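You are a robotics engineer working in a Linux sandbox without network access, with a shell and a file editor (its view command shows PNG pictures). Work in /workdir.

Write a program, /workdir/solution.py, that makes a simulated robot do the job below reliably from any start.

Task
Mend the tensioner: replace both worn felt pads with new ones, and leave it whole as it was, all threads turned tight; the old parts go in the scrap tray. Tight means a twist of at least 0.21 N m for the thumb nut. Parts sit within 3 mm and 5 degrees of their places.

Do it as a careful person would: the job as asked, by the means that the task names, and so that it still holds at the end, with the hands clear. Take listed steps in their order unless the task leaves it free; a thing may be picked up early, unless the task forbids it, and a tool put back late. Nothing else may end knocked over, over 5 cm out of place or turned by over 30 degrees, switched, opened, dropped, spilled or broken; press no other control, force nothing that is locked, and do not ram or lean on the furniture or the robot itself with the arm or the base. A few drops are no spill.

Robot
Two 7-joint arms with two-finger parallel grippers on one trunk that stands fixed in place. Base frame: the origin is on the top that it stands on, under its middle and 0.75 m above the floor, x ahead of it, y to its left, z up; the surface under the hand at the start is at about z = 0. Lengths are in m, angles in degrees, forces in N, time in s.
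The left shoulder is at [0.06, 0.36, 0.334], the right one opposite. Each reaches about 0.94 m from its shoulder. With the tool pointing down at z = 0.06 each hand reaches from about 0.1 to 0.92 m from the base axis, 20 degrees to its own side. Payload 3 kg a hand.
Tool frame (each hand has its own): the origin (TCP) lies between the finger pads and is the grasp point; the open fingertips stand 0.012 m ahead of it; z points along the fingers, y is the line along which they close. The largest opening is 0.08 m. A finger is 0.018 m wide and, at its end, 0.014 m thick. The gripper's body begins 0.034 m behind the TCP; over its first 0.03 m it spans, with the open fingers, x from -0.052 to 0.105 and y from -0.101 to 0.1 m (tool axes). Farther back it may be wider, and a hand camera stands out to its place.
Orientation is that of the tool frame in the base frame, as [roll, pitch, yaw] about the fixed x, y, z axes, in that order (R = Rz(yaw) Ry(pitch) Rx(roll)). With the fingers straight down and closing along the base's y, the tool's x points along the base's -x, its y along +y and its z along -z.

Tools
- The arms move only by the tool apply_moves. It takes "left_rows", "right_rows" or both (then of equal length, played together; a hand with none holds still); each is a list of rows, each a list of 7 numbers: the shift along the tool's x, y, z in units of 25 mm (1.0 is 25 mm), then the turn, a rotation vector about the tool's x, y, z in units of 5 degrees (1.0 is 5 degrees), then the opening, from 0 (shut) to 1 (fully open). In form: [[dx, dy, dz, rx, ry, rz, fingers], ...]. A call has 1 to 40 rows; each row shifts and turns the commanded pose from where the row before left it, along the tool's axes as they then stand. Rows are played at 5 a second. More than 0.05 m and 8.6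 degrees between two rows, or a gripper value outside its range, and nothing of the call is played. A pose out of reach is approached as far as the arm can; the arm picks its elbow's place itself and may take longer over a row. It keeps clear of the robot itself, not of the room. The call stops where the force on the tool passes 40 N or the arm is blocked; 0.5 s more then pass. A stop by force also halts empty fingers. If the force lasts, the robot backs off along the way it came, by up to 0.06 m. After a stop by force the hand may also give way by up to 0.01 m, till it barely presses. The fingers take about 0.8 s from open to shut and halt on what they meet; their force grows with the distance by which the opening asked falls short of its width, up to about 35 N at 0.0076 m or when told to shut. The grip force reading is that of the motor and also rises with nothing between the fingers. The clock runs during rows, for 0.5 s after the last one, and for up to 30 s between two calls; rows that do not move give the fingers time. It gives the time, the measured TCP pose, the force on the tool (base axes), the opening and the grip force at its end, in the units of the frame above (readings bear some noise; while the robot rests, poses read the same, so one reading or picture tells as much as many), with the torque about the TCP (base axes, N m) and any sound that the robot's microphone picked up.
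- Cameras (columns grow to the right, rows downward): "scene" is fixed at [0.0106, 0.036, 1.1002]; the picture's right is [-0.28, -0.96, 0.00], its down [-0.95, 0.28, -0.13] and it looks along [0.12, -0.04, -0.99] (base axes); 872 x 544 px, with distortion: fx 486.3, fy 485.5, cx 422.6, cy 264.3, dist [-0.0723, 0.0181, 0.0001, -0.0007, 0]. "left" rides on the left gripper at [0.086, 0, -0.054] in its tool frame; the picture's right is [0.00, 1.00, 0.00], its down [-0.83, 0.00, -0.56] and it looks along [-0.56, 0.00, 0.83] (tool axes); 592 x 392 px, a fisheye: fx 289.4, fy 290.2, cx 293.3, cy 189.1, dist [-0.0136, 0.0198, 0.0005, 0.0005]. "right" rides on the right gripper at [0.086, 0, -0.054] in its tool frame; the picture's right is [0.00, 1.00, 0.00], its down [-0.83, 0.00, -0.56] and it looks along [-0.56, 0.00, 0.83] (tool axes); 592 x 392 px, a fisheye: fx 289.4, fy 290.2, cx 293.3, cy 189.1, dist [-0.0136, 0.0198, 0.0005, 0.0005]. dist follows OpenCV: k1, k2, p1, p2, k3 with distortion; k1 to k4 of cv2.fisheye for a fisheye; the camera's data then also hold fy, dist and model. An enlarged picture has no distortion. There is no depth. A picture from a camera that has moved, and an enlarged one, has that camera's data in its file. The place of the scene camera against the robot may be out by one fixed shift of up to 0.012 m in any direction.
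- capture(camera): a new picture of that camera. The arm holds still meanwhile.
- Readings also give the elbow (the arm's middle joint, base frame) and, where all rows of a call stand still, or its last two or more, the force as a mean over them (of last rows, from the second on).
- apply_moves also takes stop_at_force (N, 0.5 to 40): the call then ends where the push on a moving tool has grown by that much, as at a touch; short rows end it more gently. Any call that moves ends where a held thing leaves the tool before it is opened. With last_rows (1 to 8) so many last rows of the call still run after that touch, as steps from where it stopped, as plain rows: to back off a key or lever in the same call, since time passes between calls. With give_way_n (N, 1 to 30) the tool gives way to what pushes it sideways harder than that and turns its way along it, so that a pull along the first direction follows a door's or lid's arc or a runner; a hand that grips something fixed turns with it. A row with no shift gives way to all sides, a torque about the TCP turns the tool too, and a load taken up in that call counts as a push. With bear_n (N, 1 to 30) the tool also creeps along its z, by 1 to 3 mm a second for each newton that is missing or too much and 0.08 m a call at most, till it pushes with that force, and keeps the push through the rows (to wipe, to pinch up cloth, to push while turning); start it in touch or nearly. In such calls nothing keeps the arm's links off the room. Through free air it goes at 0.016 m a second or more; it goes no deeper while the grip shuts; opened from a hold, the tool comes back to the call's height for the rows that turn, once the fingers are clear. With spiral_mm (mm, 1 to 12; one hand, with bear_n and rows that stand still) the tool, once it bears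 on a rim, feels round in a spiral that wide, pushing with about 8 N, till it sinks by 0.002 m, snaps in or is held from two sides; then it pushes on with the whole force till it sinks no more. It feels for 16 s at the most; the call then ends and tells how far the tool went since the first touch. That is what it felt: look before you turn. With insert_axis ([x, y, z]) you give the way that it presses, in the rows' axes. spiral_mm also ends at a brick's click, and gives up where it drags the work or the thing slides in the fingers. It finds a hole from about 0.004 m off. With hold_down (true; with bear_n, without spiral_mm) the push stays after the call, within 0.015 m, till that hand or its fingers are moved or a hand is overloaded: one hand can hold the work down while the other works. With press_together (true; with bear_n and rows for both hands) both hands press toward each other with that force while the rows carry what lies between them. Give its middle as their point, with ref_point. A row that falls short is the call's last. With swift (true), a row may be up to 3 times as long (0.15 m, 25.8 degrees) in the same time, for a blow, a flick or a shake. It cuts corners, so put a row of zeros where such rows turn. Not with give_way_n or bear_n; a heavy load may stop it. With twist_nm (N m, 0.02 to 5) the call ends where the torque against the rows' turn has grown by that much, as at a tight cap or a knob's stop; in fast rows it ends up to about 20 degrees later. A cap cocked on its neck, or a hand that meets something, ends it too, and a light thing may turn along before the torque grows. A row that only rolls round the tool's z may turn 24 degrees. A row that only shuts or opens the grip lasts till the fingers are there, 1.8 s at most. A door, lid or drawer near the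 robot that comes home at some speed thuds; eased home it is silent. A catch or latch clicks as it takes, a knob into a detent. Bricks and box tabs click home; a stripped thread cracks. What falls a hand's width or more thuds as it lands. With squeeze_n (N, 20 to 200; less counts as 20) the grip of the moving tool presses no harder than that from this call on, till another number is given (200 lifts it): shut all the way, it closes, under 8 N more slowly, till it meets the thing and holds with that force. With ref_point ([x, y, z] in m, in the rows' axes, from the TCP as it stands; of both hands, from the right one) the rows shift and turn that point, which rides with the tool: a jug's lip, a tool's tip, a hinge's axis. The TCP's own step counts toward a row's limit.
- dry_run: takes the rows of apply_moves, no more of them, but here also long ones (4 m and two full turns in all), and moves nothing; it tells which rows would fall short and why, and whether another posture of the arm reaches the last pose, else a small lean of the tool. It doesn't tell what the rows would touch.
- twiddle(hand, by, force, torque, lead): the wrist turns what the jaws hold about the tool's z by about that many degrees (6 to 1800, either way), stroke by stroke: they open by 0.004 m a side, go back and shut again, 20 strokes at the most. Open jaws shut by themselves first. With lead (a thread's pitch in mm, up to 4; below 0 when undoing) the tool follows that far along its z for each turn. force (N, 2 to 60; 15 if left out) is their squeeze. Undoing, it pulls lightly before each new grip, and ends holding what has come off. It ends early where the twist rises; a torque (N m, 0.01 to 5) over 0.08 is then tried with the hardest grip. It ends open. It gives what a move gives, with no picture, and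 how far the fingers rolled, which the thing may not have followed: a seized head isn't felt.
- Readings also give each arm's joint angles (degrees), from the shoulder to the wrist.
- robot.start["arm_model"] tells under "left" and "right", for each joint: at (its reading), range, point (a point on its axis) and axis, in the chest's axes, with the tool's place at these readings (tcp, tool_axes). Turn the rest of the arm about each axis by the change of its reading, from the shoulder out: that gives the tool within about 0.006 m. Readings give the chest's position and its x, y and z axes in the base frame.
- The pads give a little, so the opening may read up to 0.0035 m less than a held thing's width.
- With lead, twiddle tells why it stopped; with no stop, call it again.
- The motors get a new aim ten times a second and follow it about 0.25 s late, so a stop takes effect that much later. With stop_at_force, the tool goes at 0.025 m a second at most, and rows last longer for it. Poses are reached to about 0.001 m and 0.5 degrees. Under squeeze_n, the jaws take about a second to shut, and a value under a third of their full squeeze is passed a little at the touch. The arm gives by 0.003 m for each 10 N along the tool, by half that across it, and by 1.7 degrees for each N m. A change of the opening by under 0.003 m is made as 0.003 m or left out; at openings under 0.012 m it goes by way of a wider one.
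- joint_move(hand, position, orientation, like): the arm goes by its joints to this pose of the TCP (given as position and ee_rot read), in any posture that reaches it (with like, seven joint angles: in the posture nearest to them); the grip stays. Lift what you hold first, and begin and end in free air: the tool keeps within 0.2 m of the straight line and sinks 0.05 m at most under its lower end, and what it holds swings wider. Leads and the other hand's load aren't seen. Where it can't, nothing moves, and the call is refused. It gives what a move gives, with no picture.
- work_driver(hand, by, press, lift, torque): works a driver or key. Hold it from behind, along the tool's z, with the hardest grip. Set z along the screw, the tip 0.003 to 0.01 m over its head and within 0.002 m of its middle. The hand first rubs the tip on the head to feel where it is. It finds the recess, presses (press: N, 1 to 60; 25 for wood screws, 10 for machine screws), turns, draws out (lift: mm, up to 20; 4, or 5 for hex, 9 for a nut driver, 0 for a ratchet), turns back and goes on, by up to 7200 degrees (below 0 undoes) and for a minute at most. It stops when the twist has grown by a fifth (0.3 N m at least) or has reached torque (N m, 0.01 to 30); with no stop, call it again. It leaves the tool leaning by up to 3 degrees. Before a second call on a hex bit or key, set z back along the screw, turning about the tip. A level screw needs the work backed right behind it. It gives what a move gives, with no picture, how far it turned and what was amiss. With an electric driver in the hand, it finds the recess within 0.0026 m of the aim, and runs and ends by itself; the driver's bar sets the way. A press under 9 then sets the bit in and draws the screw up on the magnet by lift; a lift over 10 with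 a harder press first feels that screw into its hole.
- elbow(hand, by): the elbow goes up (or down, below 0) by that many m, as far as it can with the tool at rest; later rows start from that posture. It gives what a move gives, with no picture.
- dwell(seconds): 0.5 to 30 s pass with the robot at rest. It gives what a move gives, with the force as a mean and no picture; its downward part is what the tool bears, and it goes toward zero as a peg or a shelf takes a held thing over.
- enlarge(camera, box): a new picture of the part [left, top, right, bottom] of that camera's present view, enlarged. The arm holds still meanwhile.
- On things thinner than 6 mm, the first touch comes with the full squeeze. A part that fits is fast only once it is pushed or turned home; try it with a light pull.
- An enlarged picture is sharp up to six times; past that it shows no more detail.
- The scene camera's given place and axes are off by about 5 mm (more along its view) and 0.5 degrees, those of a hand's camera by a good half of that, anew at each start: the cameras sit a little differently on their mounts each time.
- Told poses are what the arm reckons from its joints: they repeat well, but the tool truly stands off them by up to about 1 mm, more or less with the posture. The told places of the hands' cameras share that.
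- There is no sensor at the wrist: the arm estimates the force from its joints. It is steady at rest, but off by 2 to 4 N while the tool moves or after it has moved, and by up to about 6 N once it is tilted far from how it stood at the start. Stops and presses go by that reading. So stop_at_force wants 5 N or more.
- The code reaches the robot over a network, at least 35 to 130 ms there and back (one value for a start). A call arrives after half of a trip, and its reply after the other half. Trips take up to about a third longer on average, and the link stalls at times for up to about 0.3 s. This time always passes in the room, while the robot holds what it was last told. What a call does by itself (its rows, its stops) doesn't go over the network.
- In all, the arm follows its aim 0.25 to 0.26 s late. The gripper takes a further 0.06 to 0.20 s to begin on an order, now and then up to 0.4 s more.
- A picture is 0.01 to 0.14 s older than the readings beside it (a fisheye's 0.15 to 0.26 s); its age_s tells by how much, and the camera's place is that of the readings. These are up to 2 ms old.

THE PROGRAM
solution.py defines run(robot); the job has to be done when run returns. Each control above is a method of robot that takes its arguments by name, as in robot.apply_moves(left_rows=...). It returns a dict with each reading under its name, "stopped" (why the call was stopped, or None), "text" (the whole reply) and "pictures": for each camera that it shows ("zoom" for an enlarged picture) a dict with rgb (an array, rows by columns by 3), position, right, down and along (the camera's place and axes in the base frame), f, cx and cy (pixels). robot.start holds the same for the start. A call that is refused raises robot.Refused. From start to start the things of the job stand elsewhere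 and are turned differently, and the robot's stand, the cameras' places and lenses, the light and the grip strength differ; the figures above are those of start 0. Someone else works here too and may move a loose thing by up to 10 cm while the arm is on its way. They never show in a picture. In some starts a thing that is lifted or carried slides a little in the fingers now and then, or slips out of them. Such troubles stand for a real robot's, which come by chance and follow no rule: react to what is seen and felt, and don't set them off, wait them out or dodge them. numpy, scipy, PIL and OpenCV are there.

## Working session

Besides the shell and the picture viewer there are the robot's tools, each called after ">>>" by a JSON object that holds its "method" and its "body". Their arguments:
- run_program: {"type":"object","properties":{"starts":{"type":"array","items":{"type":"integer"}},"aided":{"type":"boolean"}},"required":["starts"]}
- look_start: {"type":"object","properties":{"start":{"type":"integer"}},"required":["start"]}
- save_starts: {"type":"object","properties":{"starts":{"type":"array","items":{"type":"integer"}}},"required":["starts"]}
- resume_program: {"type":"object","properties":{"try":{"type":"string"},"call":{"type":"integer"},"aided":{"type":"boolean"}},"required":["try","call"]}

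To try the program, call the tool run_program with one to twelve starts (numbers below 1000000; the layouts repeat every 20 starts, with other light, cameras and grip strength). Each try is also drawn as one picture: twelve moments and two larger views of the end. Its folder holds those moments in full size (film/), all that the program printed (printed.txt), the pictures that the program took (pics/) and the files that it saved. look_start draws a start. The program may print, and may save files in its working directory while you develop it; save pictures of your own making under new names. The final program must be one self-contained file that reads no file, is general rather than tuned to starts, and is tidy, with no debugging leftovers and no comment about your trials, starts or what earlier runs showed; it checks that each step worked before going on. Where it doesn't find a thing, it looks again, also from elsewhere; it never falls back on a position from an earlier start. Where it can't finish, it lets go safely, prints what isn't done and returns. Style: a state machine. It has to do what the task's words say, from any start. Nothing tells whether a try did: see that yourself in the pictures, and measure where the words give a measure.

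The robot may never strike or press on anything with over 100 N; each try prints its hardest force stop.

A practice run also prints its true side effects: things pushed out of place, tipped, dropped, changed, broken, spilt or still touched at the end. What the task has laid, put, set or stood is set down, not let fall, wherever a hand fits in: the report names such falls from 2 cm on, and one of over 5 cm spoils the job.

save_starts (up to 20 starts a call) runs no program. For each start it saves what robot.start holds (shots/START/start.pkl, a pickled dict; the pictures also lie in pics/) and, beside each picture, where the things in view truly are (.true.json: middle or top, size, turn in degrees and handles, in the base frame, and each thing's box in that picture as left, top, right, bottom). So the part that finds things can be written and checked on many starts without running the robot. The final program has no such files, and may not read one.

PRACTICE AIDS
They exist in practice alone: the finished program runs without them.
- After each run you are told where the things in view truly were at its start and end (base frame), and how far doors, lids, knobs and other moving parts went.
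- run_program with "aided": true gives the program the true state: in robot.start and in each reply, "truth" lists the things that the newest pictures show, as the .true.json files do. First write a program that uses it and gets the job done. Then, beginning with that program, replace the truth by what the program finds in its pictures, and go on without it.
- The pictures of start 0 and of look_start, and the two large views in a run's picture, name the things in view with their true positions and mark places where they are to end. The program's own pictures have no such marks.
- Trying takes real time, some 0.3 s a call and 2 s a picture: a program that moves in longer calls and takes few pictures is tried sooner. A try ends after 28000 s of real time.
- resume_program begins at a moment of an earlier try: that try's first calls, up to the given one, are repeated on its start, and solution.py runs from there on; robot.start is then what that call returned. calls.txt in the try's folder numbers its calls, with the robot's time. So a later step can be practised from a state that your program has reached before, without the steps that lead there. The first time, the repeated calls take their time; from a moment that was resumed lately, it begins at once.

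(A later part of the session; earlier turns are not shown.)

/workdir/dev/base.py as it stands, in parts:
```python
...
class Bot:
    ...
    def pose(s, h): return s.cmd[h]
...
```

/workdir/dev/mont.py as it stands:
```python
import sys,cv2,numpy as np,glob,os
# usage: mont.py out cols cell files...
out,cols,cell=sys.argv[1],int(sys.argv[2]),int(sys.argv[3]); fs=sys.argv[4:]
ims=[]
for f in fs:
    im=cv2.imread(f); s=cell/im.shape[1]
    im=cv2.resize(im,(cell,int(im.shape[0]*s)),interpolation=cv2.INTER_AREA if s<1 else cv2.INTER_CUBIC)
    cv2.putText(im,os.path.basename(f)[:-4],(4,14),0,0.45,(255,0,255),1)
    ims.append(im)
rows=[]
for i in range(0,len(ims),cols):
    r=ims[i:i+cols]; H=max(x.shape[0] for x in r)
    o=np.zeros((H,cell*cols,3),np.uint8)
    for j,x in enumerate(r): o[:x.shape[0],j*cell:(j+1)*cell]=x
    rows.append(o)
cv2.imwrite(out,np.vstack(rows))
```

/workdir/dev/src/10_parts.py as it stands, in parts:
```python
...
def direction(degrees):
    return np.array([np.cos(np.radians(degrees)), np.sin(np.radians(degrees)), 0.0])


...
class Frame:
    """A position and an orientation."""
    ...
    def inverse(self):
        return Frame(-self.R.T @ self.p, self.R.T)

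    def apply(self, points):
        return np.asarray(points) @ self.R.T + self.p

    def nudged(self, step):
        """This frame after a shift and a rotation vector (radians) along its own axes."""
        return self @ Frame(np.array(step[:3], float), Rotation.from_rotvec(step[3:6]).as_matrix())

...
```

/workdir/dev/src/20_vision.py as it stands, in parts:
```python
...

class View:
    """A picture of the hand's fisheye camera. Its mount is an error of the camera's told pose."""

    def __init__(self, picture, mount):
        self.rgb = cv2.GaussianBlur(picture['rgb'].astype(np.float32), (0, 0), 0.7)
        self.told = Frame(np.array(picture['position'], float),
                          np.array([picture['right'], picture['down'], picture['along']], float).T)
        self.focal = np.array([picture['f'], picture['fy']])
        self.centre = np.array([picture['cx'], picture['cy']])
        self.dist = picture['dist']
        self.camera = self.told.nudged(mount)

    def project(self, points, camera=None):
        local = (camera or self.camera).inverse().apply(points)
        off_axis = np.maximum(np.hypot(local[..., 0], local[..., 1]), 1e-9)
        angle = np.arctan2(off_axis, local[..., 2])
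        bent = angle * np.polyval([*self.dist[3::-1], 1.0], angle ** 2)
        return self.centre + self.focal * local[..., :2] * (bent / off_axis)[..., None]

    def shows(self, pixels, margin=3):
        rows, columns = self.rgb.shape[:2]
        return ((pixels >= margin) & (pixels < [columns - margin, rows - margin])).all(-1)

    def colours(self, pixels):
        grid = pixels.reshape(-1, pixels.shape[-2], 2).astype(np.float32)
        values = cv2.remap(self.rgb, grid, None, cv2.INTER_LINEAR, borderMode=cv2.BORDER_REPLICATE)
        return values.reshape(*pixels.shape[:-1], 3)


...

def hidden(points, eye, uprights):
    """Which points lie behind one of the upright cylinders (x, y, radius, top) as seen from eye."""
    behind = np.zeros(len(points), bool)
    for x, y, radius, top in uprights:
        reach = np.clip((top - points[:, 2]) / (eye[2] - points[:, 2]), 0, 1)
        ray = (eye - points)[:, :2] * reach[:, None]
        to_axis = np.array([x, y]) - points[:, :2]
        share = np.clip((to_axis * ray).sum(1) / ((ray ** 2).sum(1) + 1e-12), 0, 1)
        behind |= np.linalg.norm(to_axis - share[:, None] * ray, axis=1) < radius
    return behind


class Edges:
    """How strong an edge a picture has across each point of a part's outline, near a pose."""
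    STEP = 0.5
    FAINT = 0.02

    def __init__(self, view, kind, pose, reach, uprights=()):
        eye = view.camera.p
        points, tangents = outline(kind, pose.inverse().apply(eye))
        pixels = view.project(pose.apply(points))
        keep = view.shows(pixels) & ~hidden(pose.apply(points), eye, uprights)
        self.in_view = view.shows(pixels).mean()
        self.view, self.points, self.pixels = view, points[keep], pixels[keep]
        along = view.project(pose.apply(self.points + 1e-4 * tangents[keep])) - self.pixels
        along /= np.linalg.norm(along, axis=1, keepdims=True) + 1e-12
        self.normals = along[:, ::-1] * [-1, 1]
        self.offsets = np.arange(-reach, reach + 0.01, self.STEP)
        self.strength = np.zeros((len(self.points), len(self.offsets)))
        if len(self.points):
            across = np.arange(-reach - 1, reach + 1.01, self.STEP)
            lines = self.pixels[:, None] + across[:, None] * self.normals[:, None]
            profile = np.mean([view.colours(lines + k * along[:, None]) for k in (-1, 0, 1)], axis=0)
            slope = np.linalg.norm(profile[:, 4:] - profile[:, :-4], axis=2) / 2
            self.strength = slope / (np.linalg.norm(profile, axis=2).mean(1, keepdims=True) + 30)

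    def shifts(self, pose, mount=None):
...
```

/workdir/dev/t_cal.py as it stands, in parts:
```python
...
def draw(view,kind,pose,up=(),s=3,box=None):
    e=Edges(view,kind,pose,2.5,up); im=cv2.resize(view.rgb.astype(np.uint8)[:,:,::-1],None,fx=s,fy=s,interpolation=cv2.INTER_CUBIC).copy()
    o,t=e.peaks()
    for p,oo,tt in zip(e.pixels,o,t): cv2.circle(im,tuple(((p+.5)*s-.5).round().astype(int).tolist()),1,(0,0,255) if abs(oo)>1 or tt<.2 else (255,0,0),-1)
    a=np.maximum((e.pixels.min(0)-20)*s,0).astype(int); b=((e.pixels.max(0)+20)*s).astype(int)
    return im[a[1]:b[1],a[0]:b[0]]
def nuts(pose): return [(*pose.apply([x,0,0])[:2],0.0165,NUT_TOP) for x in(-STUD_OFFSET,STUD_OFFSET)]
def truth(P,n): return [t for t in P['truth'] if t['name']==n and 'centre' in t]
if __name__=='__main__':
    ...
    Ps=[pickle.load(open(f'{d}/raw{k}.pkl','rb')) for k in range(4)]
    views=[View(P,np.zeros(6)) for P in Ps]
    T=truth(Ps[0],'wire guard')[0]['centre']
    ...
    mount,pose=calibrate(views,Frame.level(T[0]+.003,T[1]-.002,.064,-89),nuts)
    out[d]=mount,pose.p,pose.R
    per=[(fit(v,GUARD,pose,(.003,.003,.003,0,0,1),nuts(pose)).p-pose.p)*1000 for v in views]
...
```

View /tmp/m.png

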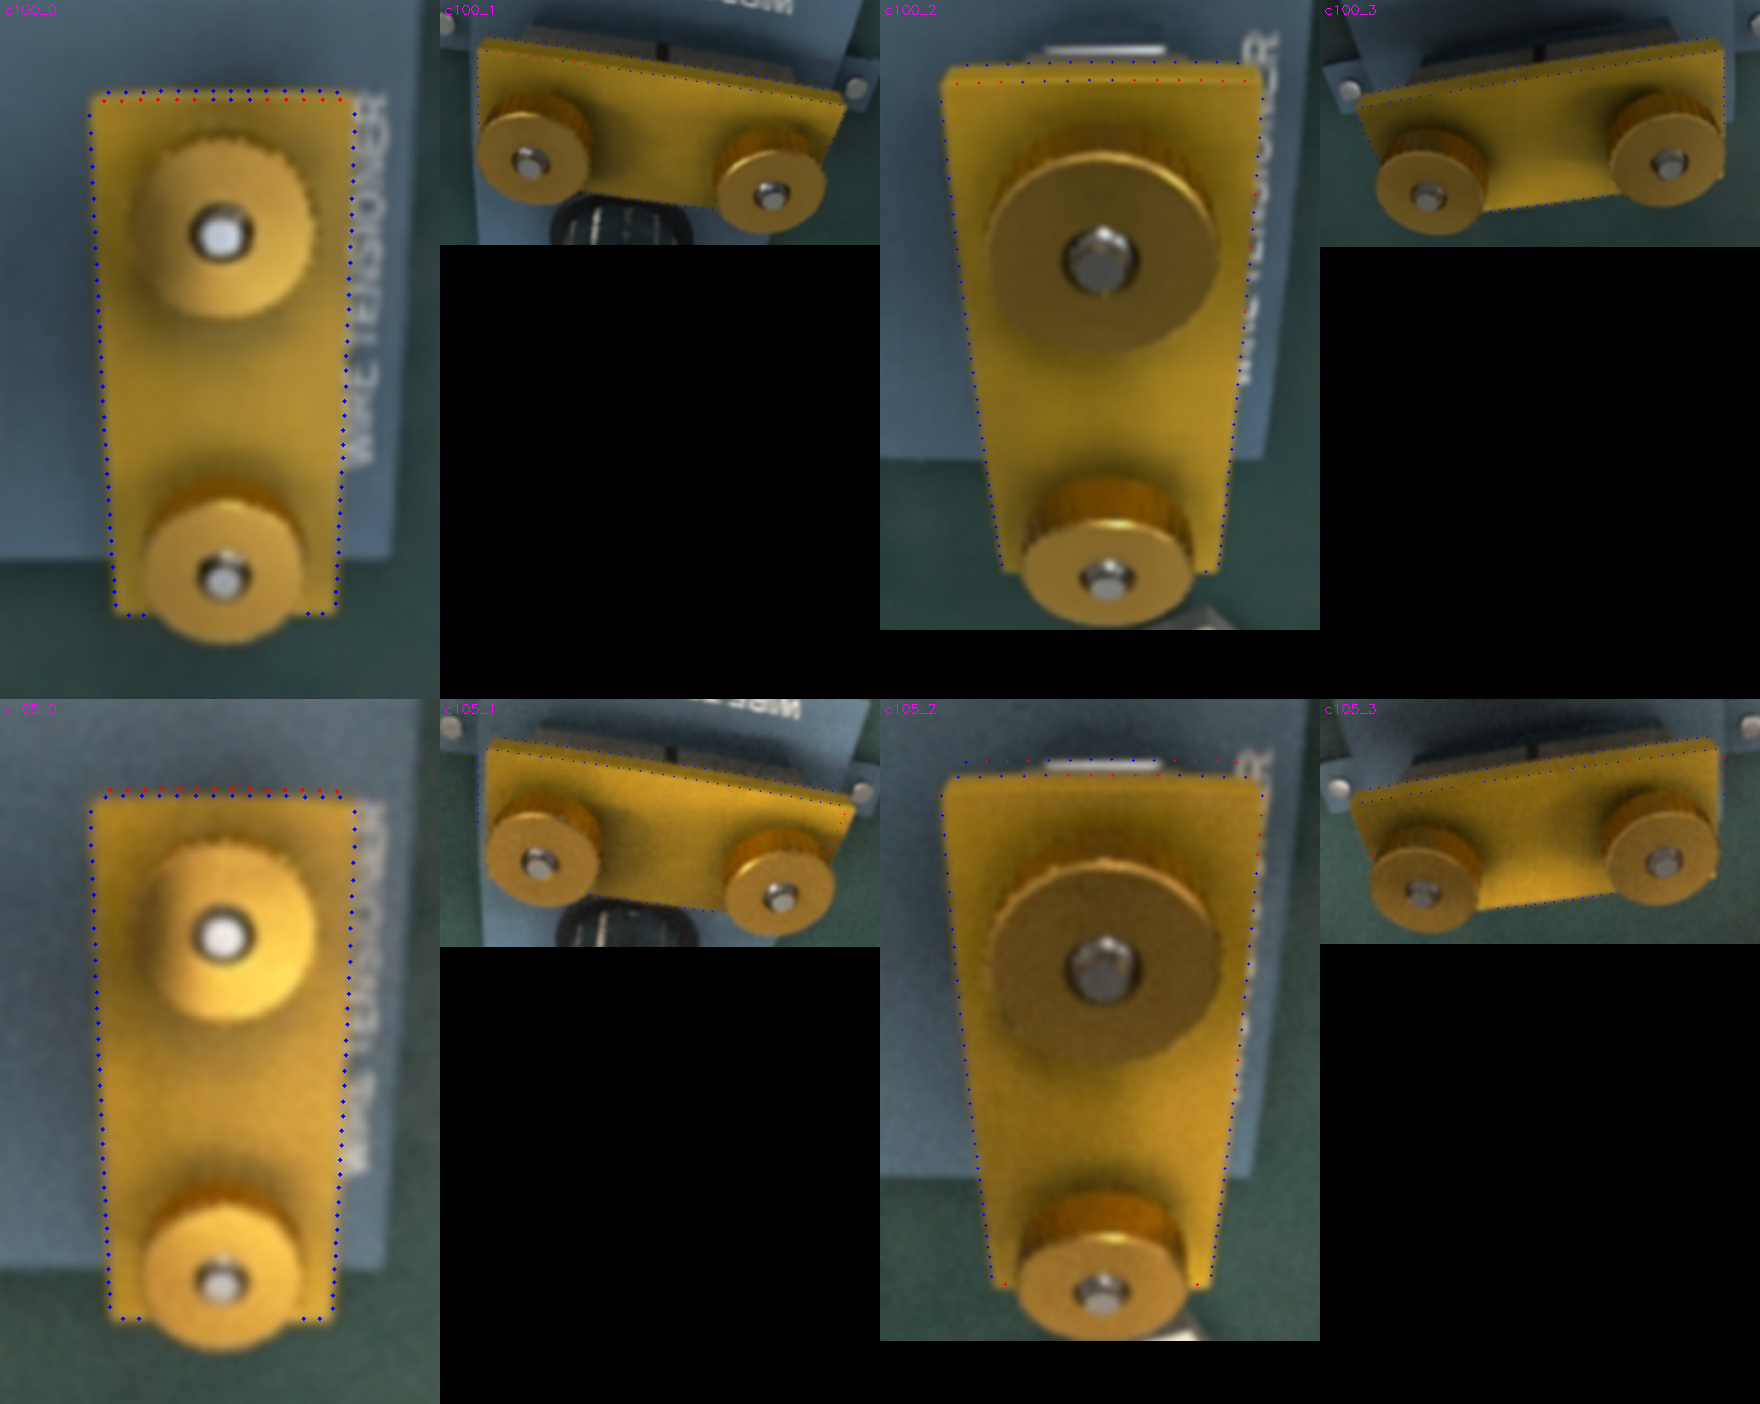

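```bash
cd /workdir/dev; python - <<'EOF'
import re
s=open('src/20_vision.py').read()
a=s.index('class View:'); b=s.index('def hidden(')
s=s[:a]+'''# For each colour of part, the mix of red, green and blue in which it stands out, the mat being grey.
TONES = {'yellow': (0.5, 0.25, -0.75), 'grey': (1.0, -0.5, -0.5), 'red': (0.6, -0.3, -0.3)}


class View:
    """A picture of the hand's fisheye camera.

    mount is the error of the camera's told pose; the colours are scaled so that the mat is grey.
    """

    def __init__(self, picture, mount, mat_colour):
        self.rgb = cv2.GaussianBlur(picture['rgb'].astype(np.float32), (0, 0), 0.7)
        self.rgb /= np.float32(mat_colour)
        self.told = Frame(np.array(picture['position'], float),
                          np.array([picture['right'], picture['down'], picture['along']], float).T)
        self.focal = np.array([picture['f'], picture['fy']])
        self.centre = np.array([picture['cx'], picture['cy']])
        self.dist = picture['dist']
        self.camera = self.told.nudged(mount)

    def project(self, points, camera=None):
        local = (camera or self.camera).inverse().apply(points)
        off_axis = np.maximum(np.hypot(local[..., 0], local[..., 1]), 1e-9)
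        angle = np.arctan2(off_axis, local[..., 2])
        bent = angle * np.polyval([*self.dist[3::-1], 1.0], angle ** 2)
        return self.centre + self.focal * local[..., :2] * (bent / off_axis)[..., None]

    def shows(self, pixels):
        rows, columns = self.rgb.shape[:2]
        inside = ((pixels >= 3) & (pixels < [columns - 3, rows - 3])).all(-1)
        return inside & (np.linalg.norm(pixels - self.centre, axis=-1) < 0.5 * columns)

    def colours(self, pixels):
        grid = pixels.reshape(-1, pixels.shape[-2], 2).astype(np.float32)
        values = cv2.remap(self.rgb, grid, None, cv2.INTER_LINEAR, borderMode=cv2.BORDER_REPLICATE)
        return values.reshape(*pixels.shape[:-1], 3)


def segment(a, b):
    length = np.linalg.norm(b - a)
    along = np.linspace(0.002, length - 0.002, max(2, int(length / 0.003)))[:, None]
    tangent = (b - a) / length
    return a + along * tangent, np.tile(tangent, (len(along), 1))


def arc(x, z, radius, start, end, count):
    angles = np.radians(start + (end - start) * (np.arange(count) + 0.5) / count)
    cos, sin = np.cos(angles), np.sin(angles)
    return (np.stack([x + radius * cos, radius * sin, np.full(count, z)], 1),
            np.sign(end - start) * np.stack([-sin, cos, np.zeros(count)], 1))


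def outline(kind, eye):
    """Points and tangents of a part's silhouette and holes as seen from eye, in the part's frame.

    The part lies to the left of each tangent.
    """
    if kind is NUT:
        radius, top, bottom = 0.0149, -0.0004, -0.0106
        near = np.degrees(np.arctan2(eye[1], eye[0]))
        half = np.degrees(np.arccos(min(1.0, radius / np.hypot(eye[0], eye[1]))))
        edges = [arc(0, top, radius, near + half, near + 360 - half, 20), arc(0, 0, 0.0042, 360, 0, 10)]
        if half > 30:
            left, right = (radius * direction(near + side) for side in (-half, half))
            edges += [arc(0, bottom, radius, near - half, near + half, 14),
                      segment(left + top * UP, left + bottom * UP),
                      segment(right + bottom * UP, right + top * UP)]
    else:
        half = np.array([kind.length / 2, kind.width / 2, 0.0])
        corners = [half * signs for signs in ([1, 1, 0], [-1, 1, 0], [-1, -1, 0], [1, -1, 0])]
        edges = []
        for a, b in zip(corners, corners[1:] + corners[:1]):
            middle = (a + b) / 2
            side_shows = (eye - middle) @ middle > 0 and kind is not PLATE
            drop = kind.height * UP * side_shows
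            edges.append(segment(a - drop, b - drop))
        if kind is not TRAY:
            edges += [arc(x, 0, HOLE_RADIUS, 360, 0, 14) for x in (-STUD_OFFSET, STUD_OFFSET)]
    return np.vstack([e[0] for e in edges]), np.vstack([e[1] for e in edges])


'''+s[b:]
s=s.replace('''            slope = np.linalg.norm(profile[:, 4:] - profile[:, :-4], axis=2) / 2
            self.strength = slope / (np.linalg.norm(profile, axis=2).mean(1, keepdims=True) + 30)
''','''            tone = profile @ TONES[kind.colour]
            fall = np.maximum(0, tone[:, :-4] - tone[:, 4:]) / 2
            self.strength = fall / (profile[..., 1].mean(1, keepdims=True) + 30)
''').replace("FAINT = 0.02","FAINT = 0.012")
open('src/20_vision.py','w').write(s)
t=open('t_cal.py').read()
t=t.replace("views=[View(P,np.zeros(6)) for P in Ps]","mc=matc(d); views=[View(P,np.zeros(6),mc) for P in Ps]").replace("def truth(","""def matc(d,n='A'):
    v=View(pickle.load(open(f'{d}/{n}.pkl','rb')),np.zeros(6),(1,1,1))
    g=np.stack(np.meshgrid(np.linspace(.1,.4,60),np.linspace(-.2,.3,60),[0.]),-1)[:,:,0]
    px=v.project(g); c=v.colours(px)[v.shows(px)]+1
    return np.median(c/c[:,1:2],axis=0)
def truth(""").replace("view.rgb.astype(np.uint8)","np.clip(view.rgb*[.72,1,1],0,255).astype(np.uint8)").replace("out[d]=mount,pose.p,pose.R","out[d]=mount,pose.p,pose.R,mc")
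open('t_cal.py','w').write(t)
EOF
python t_cal.py; python mont.py /tmp/m.png 4 440 /tmp/c10[05]_?.png
```

```text
100 [ 1.5 -2.1 -2.2] [-0.26  0.26  0.13] err [-0.   0.4 -0. ] -89.92 [1.0, 1.0, 1.0, 1.0] [[-0.0, -0.1, 0.3], [0.0, -0.1, -0.0], [-0.0, 0.1, 0.1], [0.0, -0.0, -0.0]] 0.07
101 [-2.2 -1.2 -1.8] [-0.08  0.25  0.19] err [ 0.  -1.2 -0. ] -90.17 [1.0, 1.0, 1.0, 1.0] [[0.0, 0.0, -0.1], [-0.0, 0.0, 0.1], [-0.0, -0.1, -0.2], [-0.0, 0.3, -0.1]] 0.06
102 [-1.4 -0.3  0.9] [-0.28  0.41  0.3 ] err [-0.3  0.   0. ] -90.09 [1.0, 1.0, 1.0, 1.0] [[0.0, 0.1, -0.0], [-0.1, -0.1, 0.1], [-0.0, -0.0, 0.2], [-0.1, -0.1, -0.2]] 0.06
103 [-0.4 -3.  -1.2] [-0.43 -0.4  -0.27] err [ 0.9 -0.3  0. ] -90.16 [1.0, 1.0, 0.99, 1.0] [[-0.0, -0.1, -0.2], [0.0, -0.0, 0.0], [-0.0, -0.0, 0.1], [-0.2, 0.1, -0.3]] 0.06
104 [-2.1 -1.7  1.8] [0.02 0.04 0.06] err [-0.4  0.3  0. ] -90.24 [1.0, 1.0, 1.0, 1.0] [[0.0, -0.0, -0.0], [0.1, 0.2, -0.2], [-0.0, -0.2, 0.0], [0.0, 0.1, 0.1]] 0.06
105 [-0.2  0.3 -1.6] [-0.27 -0.1  -0.08] err [ 0.4 -0.7 -0. ] -90.08 [1.0, 1.0, 1.0, 1.0] [[-0.0, -0.1, 0.1], [0.0, 0.3, -0.0], [0.0, -0.2, 0.1], [-0.2, 0.0, -0.2]] 0.06
106 [ 1.8  0.1 -3. ] [-0.35  0.47  0.26] err [ 0.7 -1.  -0. ] -90.06 [1.0, 1.0, 1.0, 1.0] [[0.0, -0.1, 0.2], [-0.2, 0.3, 0.3], [0.0, -0.0, -0.0], [-0.1, -0.1, -0.1]] 0.07
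107 [ 0.7  2.6 -3.3] [-0.02  0.33  0.18] err [-0.7  0.1 -0. ] -89.98 [1.0, 1.0, 1.0, 1.0] [[0.0, 0.1, -0.3], [0.0, 0.0, -0.0], [-0.0, -0.1, 0.2], [-0.2, 0.1, -0.3]] 0.07
108 [ 1.2 -1.9  3.5] [-0.36 -0.02 -0.06] err [-1.  -0.3  0. ] -89.98 [1.0, 1.0, 1.0, 1.0] [[0.0, 0.0, -0.3], [0.0, 0.1, -0.2], [0.0, -0.0, 0.2], [-0.0, -0.2, 0.1]] 0.06
116 [ 1.2  2.2 -3. ] [-0.13  0.15  0.07] err [ 0.3 -0.  -0. ] -89.67 [1.0, 1.0, 1.0, 1.0] [[-0.0, -0.1, 0.5], [0.2, 0.0, -0.3], [-0.0, -0.1, 0.1], [-0.1, 0.2, -0.1]] 0.06
118 [-0.7 -0.7 -9.4] [-0.06  0.44  0.3 ] err [ 0.1  0.7 -0. ] -89.8 [1.0, 1.0, 1.0, 1.0] [[0.0, -0.0, 0.1], [0.2, 0.1, -0.2], [-0.0, -0.1, -0.0], [-0.2, 0.2, -0.3]] 0.07
119 [ 0.9  1.  -1.5] [-0.27  0.26  0.14] err [ 0.9  0.  -0. ] -90.07 [1.0, 1.0, 1.0, 1.0] [[0.0, -0.1, 0.1], [-0.1, -0.0, 0.2], [-0.0, -0.1, -0.1], [-0.2, 0.3, -0.4]] 0.07
```

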